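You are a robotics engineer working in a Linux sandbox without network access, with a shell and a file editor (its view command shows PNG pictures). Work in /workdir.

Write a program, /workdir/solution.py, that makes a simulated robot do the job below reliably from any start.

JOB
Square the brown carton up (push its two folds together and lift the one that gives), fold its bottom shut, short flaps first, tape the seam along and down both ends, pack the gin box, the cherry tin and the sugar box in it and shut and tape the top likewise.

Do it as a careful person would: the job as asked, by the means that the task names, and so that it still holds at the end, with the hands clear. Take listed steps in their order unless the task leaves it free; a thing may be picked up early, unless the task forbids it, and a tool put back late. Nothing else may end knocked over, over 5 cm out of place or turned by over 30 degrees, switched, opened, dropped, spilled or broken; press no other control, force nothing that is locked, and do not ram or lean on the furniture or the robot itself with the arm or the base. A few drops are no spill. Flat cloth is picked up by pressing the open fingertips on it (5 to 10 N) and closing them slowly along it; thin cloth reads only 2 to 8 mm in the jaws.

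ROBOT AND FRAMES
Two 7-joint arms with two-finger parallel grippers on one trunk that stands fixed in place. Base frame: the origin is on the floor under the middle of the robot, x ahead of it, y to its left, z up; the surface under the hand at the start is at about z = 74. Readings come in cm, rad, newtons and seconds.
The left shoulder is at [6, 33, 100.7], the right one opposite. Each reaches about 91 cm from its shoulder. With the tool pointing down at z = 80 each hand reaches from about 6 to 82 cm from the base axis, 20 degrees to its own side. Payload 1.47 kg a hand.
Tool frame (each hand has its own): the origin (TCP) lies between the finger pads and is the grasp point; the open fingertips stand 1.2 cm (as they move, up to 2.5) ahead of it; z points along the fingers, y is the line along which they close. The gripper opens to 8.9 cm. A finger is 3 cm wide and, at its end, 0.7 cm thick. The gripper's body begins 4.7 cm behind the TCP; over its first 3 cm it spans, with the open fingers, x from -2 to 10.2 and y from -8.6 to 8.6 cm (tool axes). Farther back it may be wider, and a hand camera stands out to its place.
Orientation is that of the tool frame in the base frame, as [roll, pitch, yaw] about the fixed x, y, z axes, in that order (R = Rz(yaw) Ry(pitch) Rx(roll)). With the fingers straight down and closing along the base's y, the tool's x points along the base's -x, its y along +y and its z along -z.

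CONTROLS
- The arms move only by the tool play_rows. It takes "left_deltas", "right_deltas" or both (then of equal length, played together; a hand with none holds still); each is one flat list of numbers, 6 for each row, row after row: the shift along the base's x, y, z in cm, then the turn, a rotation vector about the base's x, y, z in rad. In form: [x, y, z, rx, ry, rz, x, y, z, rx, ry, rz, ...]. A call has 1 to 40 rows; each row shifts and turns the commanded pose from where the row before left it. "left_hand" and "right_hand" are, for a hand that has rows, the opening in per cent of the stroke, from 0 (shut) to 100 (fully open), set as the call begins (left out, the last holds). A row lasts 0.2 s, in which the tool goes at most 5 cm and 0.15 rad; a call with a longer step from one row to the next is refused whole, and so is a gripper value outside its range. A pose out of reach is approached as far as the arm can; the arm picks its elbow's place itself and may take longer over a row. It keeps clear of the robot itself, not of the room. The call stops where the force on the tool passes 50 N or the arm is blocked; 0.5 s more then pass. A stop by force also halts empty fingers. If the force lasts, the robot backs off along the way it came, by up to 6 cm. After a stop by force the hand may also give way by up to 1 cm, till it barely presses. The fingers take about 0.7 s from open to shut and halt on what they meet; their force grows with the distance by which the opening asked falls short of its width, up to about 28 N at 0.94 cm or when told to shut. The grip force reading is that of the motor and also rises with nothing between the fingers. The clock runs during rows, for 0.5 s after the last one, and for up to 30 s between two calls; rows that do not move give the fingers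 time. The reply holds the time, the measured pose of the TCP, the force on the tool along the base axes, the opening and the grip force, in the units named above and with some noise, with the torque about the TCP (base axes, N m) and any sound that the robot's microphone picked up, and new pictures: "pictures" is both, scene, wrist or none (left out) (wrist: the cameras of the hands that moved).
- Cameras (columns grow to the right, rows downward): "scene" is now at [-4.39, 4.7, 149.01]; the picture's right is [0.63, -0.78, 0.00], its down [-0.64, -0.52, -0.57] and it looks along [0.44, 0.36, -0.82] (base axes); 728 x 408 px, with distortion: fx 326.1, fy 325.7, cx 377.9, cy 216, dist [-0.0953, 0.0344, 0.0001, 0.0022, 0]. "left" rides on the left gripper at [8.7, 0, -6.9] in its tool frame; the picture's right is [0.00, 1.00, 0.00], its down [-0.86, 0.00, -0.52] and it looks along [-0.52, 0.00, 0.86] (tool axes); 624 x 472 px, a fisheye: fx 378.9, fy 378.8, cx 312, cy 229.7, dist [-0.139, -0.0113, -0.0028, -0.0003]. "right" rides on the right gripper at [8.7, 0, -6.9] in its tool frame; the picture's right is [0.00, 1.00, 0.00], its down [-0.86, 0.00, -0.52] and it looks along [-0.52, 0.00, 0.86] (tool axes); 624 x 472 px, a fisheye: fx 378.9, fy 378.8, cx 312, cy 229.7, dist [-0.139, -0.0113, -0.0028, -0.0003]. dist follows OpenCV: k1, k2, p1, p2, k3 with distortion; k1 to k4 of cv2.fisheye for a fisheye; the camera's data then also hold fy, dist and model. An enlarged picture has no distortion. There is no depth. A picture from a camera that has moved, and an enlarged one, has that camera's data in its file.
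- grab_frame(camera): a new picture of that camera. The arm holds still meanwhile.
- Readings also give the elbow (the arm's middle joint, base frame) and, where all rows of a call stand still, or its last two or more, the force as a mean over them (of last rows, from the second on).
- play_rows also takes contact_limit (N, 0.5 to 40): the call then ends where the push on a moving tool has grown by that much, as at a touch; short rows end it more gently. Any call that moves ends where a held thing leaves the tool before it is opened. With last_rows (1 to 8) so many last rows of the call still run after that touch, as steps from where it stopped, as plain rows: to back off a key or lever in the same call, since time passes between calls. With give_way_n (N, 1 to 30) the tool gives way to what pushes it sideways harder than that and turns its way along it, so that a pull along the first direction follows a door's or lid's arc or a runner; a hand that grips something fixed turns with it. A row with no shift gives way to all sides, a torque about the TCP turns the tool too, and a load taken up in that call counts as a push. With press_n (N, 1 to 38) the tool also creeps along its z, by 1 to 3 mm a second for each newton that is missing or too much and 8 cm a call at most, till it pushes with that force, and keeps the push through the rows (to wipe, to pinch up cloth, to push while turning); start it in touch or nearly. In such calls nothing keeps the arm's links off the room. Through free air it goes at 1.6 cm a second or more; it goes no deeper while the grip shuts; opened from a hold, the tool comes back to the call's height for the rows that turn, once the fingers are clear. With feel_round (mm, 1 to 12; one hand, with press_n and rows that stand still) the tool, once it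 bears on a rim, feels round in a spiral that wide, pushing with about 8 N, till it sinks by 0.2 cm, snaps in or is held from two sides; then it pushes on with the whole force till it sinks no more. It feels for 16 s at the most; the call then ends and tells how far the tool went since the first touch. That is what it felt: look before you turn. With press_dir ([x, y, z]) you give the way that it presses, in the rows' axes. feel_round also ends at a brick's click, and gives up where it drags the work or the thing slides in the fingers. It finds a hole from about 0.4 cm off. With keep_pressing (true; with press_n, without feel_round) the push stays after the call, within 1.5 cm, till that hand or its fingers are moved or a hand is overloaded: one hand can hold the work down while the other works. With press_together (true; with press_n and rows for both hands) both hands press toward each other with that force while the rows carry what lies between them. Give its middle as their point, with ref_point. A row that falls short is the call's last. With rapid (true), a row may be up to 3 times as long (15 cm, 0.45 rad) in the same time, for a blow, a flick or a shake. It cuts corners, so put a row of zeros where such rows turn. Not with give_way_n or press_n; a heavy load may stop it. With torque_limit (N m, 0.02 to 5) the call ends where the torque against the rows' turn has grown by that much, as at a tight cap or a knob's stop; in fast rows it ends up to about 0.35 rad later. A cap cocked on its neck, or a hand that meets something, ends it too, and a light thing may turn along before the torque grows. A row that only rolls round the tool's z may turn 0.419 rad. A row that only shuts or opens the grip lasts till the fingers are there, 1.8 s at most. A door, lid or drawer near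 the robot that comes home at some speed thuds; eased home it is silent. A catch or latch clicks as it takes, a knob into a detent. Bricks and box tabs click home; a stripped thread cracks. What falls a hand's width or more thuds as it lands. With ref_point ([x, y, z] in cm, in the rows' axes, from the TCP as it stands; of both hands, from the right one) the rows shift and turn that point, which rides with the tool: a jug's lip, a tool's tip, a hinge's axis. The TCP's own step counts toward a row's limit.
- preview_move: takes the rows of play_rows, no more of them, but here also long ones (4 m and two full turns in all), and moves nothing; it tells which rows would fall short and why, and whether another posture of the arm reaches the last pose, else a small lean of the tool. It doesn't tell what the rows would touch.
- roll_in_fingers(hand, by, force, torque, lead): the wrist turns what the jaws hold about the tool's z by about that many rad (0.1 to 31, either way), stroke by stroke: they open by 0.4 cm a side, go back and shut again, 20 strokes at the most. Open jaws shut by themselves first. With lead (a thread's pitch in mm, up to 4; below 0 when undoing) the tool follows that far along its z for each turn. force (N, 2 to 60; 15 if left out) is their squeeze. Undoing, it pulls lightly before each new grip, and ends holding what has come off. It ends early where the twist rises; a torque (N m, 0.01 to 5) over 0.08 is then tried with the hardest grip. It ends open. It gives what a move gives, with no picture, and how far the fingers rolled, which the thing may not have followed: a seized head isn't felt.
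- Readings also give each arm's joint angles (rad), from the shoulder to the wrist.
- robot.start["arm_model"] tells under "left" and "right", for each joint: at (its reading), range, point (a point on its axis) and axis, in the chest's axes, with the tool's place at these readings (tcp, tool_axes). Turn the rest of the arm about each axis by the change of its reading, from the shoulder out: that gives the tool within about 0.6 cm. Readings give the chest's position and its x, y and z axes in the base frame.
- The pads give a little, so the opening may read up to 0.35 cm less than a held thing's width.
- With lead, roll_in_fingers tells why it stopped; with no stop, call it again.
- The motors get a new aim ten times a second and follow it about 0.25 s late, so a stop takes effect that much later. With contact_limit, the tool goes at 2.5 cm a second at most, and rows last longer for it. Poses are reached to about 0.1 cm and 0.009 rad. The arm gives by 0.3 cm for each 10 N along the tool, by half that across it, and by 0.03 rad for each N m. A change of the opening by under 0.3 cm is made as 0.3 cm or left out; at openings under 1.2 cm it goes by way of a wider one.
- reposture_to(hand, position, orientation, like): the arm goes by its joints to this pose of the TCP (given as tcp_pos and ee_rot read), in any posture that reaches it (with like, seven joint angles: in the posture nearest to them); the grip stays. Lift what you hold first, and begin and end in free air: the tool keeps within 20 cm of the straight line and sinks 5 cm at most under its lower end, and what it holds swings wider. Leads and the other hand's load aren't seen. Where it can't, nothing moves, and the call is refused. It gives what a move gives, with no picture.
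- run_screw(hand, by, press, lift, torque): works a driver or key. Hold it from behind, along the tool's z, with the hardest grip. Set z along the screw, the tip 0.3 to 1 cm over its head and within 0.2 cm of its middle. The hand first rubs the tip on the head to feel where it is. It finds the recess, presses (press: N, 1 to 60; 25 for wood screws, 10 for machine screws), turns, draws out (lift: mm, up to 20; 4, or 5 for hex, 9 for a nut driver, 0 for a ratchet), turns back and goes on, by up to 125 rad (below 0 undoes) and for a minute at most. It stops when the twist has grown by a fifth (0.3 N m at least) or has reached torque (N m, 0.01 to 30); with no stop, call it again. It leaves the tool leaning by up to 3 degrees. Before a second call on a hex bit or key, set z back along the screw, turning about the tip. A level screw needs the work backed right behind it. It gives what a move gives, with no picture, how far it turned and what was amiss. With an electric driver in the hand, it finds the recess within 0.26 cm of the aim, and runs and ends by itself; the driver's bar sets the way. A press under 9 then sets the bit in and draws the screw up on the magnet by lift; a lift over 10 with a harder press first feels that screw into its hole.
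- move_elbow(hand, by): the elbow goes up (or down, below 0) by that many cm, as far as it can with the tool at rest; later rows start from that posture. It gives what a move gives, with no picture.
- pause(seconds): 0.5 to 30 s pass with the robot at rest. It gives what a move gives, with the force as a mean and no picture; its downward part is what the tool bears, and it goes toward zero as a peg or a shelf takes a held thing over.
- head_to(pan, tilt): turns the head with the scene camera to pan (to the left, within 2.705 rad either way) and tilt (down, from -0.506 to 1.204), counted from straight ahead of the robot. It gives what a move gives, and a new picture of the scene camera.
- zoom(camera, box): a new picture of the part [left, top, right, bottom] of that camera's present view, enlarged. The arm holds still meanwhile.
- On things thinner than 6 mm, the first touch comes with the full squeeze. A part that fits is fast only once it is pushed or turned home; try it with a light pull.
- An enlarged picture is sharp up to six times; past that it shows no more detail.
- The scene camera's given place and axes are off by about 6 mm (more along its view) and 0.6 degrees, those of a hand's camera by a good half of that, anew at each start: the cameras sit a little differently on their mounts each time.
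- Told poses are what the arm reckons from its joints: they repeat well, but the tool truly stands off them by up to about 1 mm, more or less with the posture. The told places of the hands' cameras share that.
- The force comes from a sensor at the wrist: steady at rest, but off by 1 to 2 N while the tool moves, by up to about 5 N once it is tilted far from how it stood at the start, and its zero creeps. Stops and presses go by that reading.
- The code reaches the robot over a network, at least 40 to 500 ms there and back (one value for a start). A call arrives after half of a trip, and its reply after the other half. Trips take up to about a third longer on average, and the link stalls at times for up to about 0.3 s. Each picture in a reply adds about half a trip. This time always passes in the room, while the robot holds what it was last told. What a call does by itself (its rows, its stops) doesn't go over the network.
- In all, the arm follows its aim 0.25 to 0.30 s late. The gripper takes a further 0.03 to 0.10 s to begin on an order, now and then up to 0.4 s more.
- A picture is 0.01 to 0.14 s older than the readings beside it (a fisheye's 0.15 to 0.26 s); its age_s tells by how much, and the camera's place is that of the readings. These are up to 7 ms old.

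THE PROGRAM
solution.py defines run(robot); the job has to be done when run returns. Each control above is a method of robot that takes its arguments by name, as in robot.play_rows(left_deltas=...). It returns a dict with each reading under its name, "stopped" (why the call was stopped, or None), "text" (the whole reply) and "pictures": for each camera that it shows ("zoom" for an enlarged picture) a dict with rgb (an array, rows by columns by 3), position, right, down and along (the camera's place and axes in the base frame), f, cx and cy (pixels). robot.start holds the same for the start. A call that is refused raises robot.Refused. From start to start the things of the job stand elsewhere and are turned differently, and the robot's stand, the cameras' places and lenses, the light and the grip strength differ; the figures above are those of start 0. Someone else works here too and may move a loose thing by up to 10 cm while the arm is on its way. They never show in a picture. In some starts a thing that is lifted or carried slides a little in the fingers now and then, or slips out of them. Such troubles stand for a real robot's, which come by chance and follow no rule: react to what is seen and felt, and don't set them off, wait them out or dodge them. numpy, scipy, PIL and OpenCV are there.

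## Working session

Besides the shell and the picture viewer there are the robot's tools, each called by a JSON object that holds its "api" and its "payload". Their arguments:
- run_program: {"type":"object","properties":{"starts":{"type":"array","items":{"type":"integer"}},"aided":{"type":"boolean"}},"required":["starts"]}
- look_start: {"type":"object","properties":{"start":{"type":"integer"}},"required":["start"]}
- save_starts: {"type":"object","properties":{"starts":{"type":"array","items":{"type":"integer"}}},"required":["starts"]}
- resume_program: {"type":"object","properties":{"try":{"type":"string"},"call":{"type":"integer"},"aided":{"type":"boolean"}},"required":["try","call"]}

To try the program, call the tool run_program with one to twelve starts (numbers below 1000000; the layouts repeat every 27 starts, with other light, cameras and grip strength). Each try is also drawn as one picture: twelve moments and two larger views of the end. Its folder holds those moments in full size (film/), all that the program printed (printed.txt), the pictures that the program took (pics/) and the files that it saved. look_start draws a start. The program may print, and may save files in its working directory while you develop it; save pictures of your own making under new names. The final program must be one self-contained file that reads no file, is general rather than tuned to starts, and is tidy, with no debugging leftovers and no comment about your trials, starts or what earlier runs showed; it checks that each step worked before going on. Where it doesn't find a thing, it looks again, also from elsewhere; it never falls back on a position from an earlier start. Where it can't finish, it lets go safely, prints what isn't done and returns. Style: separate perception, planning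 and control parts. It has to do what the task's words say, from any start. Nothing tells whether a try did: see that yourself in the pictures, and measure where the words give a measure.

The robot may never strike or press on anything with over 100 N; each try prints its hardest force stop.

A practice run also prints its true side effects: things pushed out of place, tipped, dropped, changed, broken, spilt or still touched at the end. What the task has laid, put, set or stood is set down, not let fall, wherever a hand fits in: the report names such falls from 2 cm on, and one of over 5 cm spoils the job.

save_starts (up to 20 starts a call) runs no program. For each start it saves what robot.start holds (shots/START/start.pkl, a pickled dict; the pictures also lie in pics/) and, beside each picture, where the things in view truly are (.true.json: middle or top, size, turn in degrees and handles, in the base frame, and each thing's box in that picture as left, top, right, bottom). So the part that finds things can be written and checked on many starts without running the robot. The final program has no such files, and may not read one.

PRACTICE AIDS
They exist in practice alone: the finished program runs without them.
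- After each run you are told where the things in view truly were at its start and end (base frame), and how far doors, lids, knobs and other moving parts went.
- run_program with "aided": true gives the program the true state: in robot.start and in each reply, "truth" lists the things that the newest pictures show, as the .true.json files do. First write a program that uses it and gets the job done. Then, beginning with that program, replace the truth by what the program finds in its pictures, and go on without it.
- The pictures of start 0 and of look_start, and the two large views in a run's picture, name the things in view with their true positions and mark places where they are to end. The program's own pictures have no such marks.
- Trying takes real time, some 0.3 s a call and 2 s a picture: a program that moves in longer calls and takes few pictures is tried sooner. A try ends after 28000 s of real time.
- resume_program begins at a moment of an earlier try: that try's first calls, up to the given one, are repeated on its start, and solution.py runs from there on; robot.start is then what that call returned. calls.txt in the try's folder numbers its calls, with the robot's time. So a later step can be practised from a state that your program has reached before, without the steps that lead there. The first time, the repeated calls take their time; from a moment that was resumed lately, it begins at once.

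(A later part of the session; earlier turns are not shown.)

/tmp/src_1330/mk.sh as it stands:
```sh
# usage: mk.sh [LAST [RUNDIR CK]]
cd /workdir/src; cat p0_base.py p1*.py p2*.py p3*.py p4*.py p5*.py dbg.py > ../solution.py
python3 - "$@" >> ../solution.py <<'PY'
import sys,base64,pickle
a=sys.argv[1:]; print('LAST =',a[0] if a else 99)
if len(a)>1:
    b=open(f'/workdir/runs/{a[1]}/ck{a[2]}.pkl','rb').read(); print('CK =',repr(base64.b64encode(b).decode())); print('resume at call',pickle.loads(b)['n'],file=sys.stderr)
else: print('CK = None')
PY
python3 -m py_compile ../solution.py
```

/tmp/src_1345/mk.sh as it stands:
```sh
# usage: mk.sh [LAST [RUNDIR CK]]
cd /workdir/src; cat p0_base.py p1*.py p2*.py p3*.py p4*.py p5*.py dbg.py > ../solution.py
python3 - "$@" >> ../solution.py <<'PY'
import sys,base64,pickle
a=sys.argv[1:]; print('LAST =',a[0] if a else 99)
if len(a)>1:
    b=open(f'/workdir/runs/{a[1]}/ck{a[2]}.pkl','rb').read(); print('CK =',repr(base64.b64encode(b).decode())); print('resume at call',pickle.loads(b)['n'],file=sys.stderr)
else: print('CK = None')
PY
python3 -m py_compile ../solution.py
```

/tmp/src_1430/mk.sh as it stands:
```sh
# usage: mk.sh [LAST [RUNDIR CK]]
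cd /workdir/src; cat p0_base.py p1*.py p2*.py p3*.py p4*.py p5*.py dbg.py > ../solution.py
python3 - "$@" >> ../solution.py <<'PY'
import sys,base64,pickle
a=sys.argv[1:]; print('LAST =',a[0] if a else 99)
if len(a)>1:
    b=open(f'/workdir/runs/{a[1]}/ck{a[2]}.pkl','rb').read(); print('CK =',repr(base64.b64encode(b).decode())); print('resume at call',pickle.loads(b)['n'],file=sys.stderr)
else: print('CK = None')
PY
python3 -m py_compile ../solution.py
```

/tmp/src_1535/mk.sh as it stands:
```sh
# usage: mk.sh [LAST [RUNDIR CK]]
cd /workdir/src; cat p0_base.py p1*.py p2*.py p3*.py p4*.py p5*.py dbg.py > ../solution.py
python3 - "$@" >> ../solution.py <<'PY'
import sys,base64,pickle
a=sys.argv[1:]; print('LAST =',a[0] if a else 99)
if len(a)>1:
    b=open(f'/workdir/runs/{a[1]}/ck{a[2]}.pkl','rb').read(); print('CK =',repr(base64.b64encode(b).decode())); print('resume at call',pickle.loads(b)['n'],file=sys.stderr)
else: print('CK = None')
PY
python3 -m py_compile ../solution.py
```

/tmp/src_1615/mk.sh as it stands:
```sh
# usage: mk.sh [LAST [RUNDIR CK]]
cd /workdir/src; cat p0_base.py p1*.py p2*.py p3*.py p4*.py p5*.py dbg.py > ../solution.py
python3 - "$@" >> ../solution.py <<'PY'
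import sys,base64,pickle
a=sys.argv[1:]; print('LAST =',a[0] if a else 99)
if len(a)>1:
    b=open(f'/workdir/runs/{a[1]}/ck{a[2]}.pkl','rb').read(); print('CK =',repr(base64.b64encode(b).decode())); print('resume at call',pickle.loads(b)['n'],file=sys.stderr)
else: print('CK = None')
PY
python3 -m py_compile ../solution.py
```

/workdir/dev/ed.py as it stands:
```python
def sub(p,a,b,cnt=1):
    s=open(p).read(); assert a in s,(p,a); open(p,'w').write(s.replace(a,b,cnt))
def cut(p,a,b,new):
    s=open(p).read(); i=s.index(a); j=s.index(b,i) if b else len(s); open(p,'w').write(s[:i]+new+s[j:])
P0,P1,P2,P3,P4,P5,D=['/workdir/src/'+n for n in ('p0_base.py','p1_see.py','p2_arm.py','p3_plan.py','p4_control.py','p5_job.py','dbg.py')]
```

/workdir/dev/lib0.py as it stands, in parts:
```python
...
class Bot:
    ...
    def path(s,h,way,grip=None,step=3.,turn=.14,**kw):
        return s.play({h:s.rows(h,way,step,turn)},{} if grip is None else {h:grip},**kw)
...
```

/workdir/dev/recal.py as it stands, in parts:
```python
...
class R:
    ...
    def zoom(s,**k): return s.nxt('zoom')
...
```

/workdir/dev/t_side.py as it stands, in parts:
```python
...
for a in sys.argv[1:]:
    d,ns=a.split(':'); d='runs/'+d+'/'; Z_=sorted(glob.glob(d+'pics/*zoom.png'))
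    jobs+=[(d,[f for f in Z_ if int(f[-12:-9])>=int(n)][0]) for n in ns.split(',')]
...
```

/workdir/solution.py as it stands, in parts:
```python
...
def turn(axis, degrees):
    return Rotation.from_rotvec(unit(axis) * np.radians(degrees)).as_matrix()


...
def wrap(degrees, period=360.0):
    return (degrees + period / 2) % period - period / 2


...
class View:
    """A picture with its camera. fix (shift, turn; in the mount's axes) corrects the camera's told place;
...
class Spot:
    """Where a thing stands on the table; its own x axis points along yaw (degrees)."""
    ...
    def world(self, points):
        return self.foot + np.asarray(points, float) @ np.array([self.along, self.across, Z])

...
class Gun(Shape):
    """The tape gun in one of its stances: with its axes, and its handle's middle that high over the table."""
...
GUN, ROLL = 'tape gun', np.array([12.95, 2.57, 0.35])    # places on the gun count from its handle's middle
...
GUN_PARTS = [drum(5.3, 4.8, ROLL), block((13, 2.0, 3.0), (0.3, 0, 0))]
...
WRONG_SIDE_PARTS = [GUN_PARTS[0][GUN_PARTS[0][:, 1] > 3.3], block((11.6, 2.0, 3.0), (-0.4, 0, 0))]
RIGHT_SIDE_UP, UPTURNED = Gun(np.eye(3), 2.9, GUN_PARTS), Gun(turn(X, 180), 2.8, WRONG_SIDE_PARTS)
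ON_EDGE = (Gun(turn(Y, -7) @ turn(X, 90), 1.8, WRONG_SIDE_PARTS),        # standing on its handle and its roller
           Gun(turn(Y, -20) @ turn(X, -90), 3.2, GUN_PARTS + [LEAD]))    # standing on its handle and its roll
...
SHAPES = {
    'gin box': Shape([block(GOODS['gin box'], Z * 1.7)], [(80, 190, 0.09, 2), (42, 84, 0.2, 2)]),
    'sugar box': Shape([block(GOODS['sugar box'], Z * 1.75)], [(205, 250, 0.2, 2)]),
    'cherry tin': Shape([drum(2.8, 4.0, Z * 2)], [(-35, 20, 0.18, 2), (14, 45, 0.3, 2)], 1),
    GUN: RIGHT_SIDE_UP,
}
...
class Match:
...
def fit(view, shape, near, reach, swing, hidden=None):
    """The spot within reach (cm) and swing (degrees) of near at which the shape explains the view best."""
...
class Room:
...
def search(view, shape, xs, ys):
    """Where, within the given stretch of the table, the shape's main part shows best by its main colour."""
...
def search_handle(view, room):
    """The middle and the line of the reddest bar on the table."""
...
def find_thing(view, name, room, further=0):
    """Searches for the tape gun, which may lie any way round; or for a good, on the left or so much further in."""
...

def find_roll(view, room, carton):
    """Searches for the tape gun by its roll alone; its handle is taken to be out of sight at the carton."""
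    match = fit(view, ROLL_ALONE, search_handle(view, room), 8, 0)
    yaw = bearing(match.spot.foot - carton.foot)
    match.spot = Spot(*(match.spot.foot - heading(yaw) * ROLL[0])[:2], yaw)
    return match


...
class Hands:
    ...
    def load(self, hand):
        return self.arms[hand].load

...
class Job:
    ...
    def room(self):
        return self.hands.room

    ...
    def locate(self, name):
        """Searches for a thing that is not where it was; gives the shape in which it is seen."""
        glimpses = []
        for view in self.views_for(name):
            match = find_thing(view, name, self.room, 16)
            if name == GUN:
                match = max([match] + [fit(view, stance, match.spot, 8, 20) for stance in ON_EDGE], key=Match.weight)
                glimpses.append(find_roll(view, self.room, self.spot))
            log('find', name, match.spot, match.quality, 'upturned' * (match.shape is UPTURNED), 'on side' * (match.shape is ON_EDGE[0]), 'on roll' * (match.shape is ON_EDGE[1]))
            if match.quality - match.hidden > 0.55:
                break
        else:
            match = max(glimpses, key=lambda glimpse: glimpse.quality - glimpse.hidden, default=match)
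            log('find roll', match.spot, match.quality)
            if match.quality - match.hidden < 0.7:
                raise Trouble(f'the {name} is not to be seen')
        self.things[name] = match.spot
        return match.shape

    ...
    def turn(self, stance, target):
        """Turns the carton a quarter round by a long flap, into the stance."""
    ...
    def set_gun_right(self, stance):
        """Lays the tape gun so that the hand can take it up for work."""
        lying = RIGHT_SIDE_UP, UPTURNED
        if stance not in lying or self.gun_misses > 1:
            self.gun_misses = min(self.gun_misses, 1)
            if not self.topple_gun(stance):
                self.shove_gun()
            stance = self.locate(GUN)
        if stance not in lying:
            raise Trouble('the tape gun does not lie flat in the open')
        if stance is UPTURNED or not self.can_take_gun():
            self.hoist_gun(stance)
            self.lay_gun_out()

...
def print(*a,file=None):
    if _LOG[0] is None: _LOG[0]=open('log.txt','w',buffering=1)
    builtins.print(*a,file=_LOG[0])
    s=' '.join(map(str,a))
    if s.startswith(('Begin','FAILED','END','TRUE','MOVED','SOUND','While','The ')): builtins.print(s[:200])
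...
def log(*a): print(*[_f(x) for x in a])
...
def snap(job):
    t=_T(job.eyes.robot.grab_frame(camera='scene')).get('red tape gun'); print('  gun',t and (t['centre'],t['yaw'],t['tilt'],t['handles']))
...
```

```bash
cd /workdir && for s in 0 18 17 21; do echo "## $s"; grep -a "^find\|^  gun (\|^topple\|^shove \|^hoist " runs/086_start$s/log.txt | cut -c1-120 | head -8; grep -a -B9 "FAILED exp" runs/086_start$s/log.txt | cut -c1-170| tail -9; done
```

```text
## 0
hoist (43.8 -12.8 -10.7)
  gun ([42.2, -10.9, 97.5], -20.0, 87, [[41.4, -12.4, 106.8]])
find tape gun (46.6 -1.0 104.9) 0.56  on side 
    self.set_gun_right(shape)
    ~~~~~~~~~~~~~~~~~~^^^^^^^
  File "solution.py", line 2130, in set_gun_right
    if stance not in lying or self.gun_misses > 1:
       ^^^^^^^^^^^^^^^^^^^
  File "<string>", line 13, in __eq__
ValueError: operands could not be broadcast together with shapes (40,3) (18,3) 

FAILED exp
## 18
hoist (38.1 -9.1 -18.6)
  gun ([38.8, -7.7, 97.8], -20.0, 78, [[36.4, -8.6, 106.9]])
find tape gun (43.5 -0.2 122.0) 0.6  on side 
    self.set_gun_right(shape)
    ~~~~~~~~~~~~~~~~~~^^^^^^^
  File "solution.py", line 2130, in set_gun_right
    if stance not in lying or self.gun_misses > 1:
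       ^^^^^^^^^^^^^^^^^^^
  File "<string>", line 13, in __eq__
ValueError: operands could not be broadcast together with shapes (40,3) (18,3) 

FAILED exp
## 17
hoist (49.6 -22.6 3.7)
  gun ([47.7, -21.1, 97.7], -3.0, 86, [[47.1, -22.8, 107.1]])
find tape gun (38.4 2.2 -75.4) 0.92   
find tape gun (38.4 2.2 -75.3) 0.92   
    if not self.topple_gun(stance):
           ~~~~~~~~~~~~~~~^^^^^^^^
  File "solution.py", line 2093, in topple_gun
    sides = topple_sides(stance, gun, self.gun_home, self.obstacles()[1:]) if stance in ON_EDGE else []
                                                                              ^^^^^^^^^^^^^^^^^
  File "<string>", line 13, in __eq__
ValueError: operands could not be broadcast together with shapes (18,3) (40,3) 

FAILED exp
## 21
hoist (44.3 -21.3 14.5)
  gun ([43.4, -19.8, 97.5], 12.0, 81, [[42.4, -21.8, 106.8]])
  gun ([30.4, -10.0, 78.2], -15.0, 90, [[21.9, -7.7, 74.7]])
find tape gun (21.3 -7.5 -16.5) 0.86   on roll
topple (21.3 -7.5 -16.5) [np.float64(-0.9999999999999999)] [ 31.5  -16.34  84.96]
  gun ([30.4, -10.0, 78.2], -15.0, 90, [[21.9, -7.7, 74.7]])
  gun ([28.7, -16.4, 76.9], -30.0, 0, [[19.8, -13.3, 76.9]])
find tape gun (19.8 -13.4 -29.3) 0.95   
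```

```bash
cd /workdir && grep -n -B1 "^class Shape" src/p1_see.py; cat src/p6_run.py; grep -n "find_thing" src/*.py dev/mock.py | cut -c1-150; grep -n "@dataclass" -A1 src/*.py | grep class\  | cut -c1-60; grep -n " in (\| in \[\| not in \| == \|\.index(" src/p[1-5]*.py | grep -v "for " | cut -c1-170
```

```text
109-@dataclass
110:class Shape:

def run(robot):
    job = Job(robot)
    parts = job.parts()
    undone = [name for name, _ in parts]
    for name, steps in parts:
        try:
            for step in steps:
                job.achieve(step)
            undone.remove(name)
        except Exception as trouble:
            print(f'Giving up {name}: {trouble}.')
            job.let_go()
            if steps[0] not in (job.lay_gun_aside, job.return_gun):
                break
    print(f'Not done: {"; ".join(undone)}.' if undone else 'The carton is packed, and taped at its bottom and its top.')
src/p1_see.py:404:def find_thing(view, name, room, further=0):
src/p5_job.py:164:            match = find_thing(view, name, self.room, 16)
src/p5_job.py:204:            match = find_thing(view, name, room)
src/p1_see.py-77-class Spot:
src/p1_see.py-110-class Shape:
src/p1_see.py-268-class Match:
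src/p1_see.py-335-class Room:
src/p2_arm.py-4-class Bulk:
src/p2_arm.py-20-class Balls:
src/p2_arm.py-54-class Load:
src/p3_plan.py-65-class Swing:
src/p3_plan.py-294-class Mark:
src/p1_see.py:15:        self.dist, self.fisheye = picture.get('dist'), picture.get('model') == 'fisheye'
src/p1_see.py:350:    return labels == 1 + np.argmax(np.bincount(labels.ravel(), minlength=2)[1:])
src/p1_see.py:406:    if name == GUN:
src/p1_see.py:434:            fix = fixes[cameras.index(camera)]
src/p1_see.py:437:            miss = ((eye + ray * (point[2] - eye[2]) / ray[2])[:2] - places[things.index(thing)]) / 0.15
src/p2_arm.py:33:        if name == GUN:
src/p2_arm.py:38:            rounding = width / 2 if length == width else 0
src/p3_plan.py:199:    hinge = shape.middle(spot) + out * shape.half[1] + Z * (SHORT_HINGE if shape.half[1] == LONG else LONG_HINGE)
src/p3_plan.py:506:    yaws = range(-150, 180, 20) if length == width else (spot.yaw, spot.yaw + 180)
src/p3_plan.py:550:    rim = drum(width / 2, 0, Z) if length == width else footprint(length / 2, width / 2)
src/p4_control.py:96:            options[hand + '_hand'], self.shut[hand] = float(np.clip(width / STROKE * 100, 0, 100)), width == 0
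src/p5_job.py:57:                if hand not in ways:
src/p5_job.py:154:        hand = 'right' if name == GUN else 'left'
src/p5_job.py:165:            if name == GUN:
src/p5_job.py:186:        if match.quality > (0.7 if name == GUN else 0.3 + 0.1 * off) and match.hidden < 0.3 and off < 3.5:
src/p5_job.py:194:        if name == GUN:
src/p5_job.py:228:                        depth_errors += [depth_error(view, match.spot)] if name == GUN else []
src/p5_job.py:355:        hands, first = self.hands, hand == 'right'
src/p5_job.py:518:        if stance not in lying or self.gun_misses > 1:
src/p5_job.py:523:        if stance not in lying:
src/p5_job.py:800:            raise Trouble(f'the {name} is not in the carton')
src/p5_job.py:833:                if attempt == TRIES:
```

```bash
cd /workdir && python3 - <<'E'
exec(open('/workdir/dev/ed.py').read())
sub(P1,"@dataclass\nclass Shape:","@dataclass(eq=False)\nclass Shape:")
cut(P1,"def find_thing(","def find_roll(",'''def find_gun(view, room, stances):
    """Searches for the tape gun, which may be in any of the stances and any way round."""
    bar = search_handle(view, room)
    ways_round = [Spot(bar.x, bar.y, wrap(bar.yaw + half_turn)) for half_turn in (0, 180)]
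    on_table = [spot for spot in ways_round if spot.world(X * ROLL[0])[0] > room.front + 1] or ways_round
    return max((fit(view, stance, spot, *((8, 20) if stance in ON_EDGE else (3, 10)))
                for stance in stances for spot in on_table), key=Match.weight)


def find_good(view, name, room, further=0):
    """Searches for a good on the left of the table, or so much further in."""
    near = search(view, SHAPES[name], (room.front, room.front + 50), (room.left - 42 - further, room.left))
    return fit(view, SHAPES[name], near, 6, 90)


''')
sub(P1,"RIGHT_SIDE_UP, UPTURNED = Gun(np.eye(3), 2.9, GUN_PARTS), Gun(turn(X, 180), 2.8, WRONG_SIDE_PARTS)",
       "LYING_FLAT = RIGHT_SIDE_UP, UPTURNED = Gun(np.eye(3), 2.9, GUN_PARTS), Gun(turn(X, 180), 2.8, WRONG_SIDE_PARTS)")
cut(P5,"            match = find_thing(view, name, self.room, 16)","            log('find', name",'''            if name == GUN:
                match = find_gun(view, self.room, LYING_FLAT + ON_EDGE)
                glimpses.append(find_roll(view, self.room, self.spot))
            else:
                match = find_good(view, name, self.room, 16)
''')
sub(P5,"match = find_thing(view, name, room)","match = find_gun(view, room, LYING_FLAT) if name == GUN else find_good(view, name, room)")
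sub(P5,"        lying = RIGHT_SIDE_UP, UPTURNED\n","")
s=open(P5).read().replace("stance not in lying","stance not in LYING_FLAT"); open(P5,'w').write(s)
E
sh src/mk.sh; cat > dev/t_find.py <<'E'
import sys,json,glob,pickle,re; sys.path.insert(0,'/workdir')
from solution import *
from builtins import print
from PIL import Image
from multiprocessing import Pool
N={RIGHT_SIDE_UP:'flat',UPTURNED:'up',ON_EDGE[0]:'side',ON_EDGE[1]:'roll'}
def one(a):
    d,f=a; ck=pickle.load(open(d+'ck0.pkl','rb')); r=ck['room']; room=Room(r[0],r[1],Spot(*r[2]))
    p=json.load(open(f[:-4]+'.json')); p['rgb']=np.array(Image.open(f).convert('RGB'))
    m=find_gun(View(p,np.zeros(6),r[:2]),room,LYING_FLAT+ON_EDGE)
    return f'{d[5:-1].replace("_start","/")}:{f[-12:-9]} {N[m.shape]} {m.spot.x:.0f} {m.spot.y:.0f} {m.spot.yaw:.0f} q{m.quality:.2f}'
jobs=[]
for a in sys.argv[1:]:
    d,ns=a.split(':'); d='runs/'+d+'/'; Z_=sorted(glob.glob(d+'pics/*zoom.png'))
    jobs+=[(d,[f for f in Z_ if int(f[-12:-9])>=int(n)][0]) for n in ns.split(',')]
with Pool(8) as P: print(' | '.join(P.map(one,jobs)))
E
python3 dev/t_find.py 085_start126:239,273,329 084_start17:130,186 084_start26:141 083_start17:160,181,219 083_start21:161,218,279,297 083_start22:170,334,365 083_start15:169,232 083_start0:166,217 083_start14:164 084_start9:135 086_start0:35 086_start18:35 086_start17:35; python3 dev/t_find.py $(for d in runs/085_start*; do echo ${d#runs/}:5; done)
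```

```text
085/126:239 roll 40 -6 -19 q0.85 | 085/126:273 roll 31 -3 -22 q0.86 | 085/126:329 roll 28 -1 -10 q0.92 | 084/17:130 up 49 -28 1 q0.83 | 084/17:186 up 47 -18 2 q0.79 | 084/26:141 up 44 -24 -9 q0.86 | 083/17:160 side 50 -28 16 q0.88 | 083/17:181 side 49 -25 40 q0.91 | 083/17:219 side 48 -24 42 q0.91 | 083/21:161 up 39 -24 19 q0.71 | 083/21:218 up 36 -3 -34 q0.96 | 083/21:279 roll 32 -2 -6 q0.92 | 083/21:297 roll 31 -3 -10 q0.92 | 083/22:170 flat 57 -34 26 q0.96 | 083/22:334 roll 42 -25 -1 q0.88 | 083/22:365 roll 39 -16 23 q0.88 | 083/15:169 up 61 -27 -4 q0.86 | 083/15:232 up 49 -21 -6 q0.75 | 083/0:166 up 41 -20 23 q0.69 | 083/0:217 up 49 -20 23 q0.68 | 083/14:164 up 57 -25 37 q0.62 | 084/9:135 flat 68 -35 11 q0.93 | 086/0:056 side 49 10 -111 q0.73 | 086/18:054 side 41 10 -89 q0.74 | 086/17:054 flat 38 2 -76 q0.92
085/108:006 flat 45 -12 -10 q0.95 | 085/111:006 flat 65 -20 -3 q0.93 | 085/115:006 flat 58 -28 -2 q0.93 | 085/119:006 flat 60 -24 -5 q0.94 | 085/121:006 flat 53 -23 -1 q0.93 | 085/124:006 flat 53 -20 -8 q0.94 | 085/126:006 flat 39 -9 -19 q0.94 | 085/129:006 flat 44 -22 15 q0.96 | 085/130:006 flat 66 -28 15 q0.96 | 085/131:006 flat 56 -21 -6 q0.93 | 085/133:006 flat 65 -25 -4 q0.94 | 085/134:006 flat 48 -23 -1 q0.94
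```

```bash
cd /workdir && cp -r src /tmp/src_1700 && python3 src/final.py && python3 -m py_compile solution.py && grep -c "log(\|snap(\|truth" solution.py
```

```text
2409 lines; long: []
0
```

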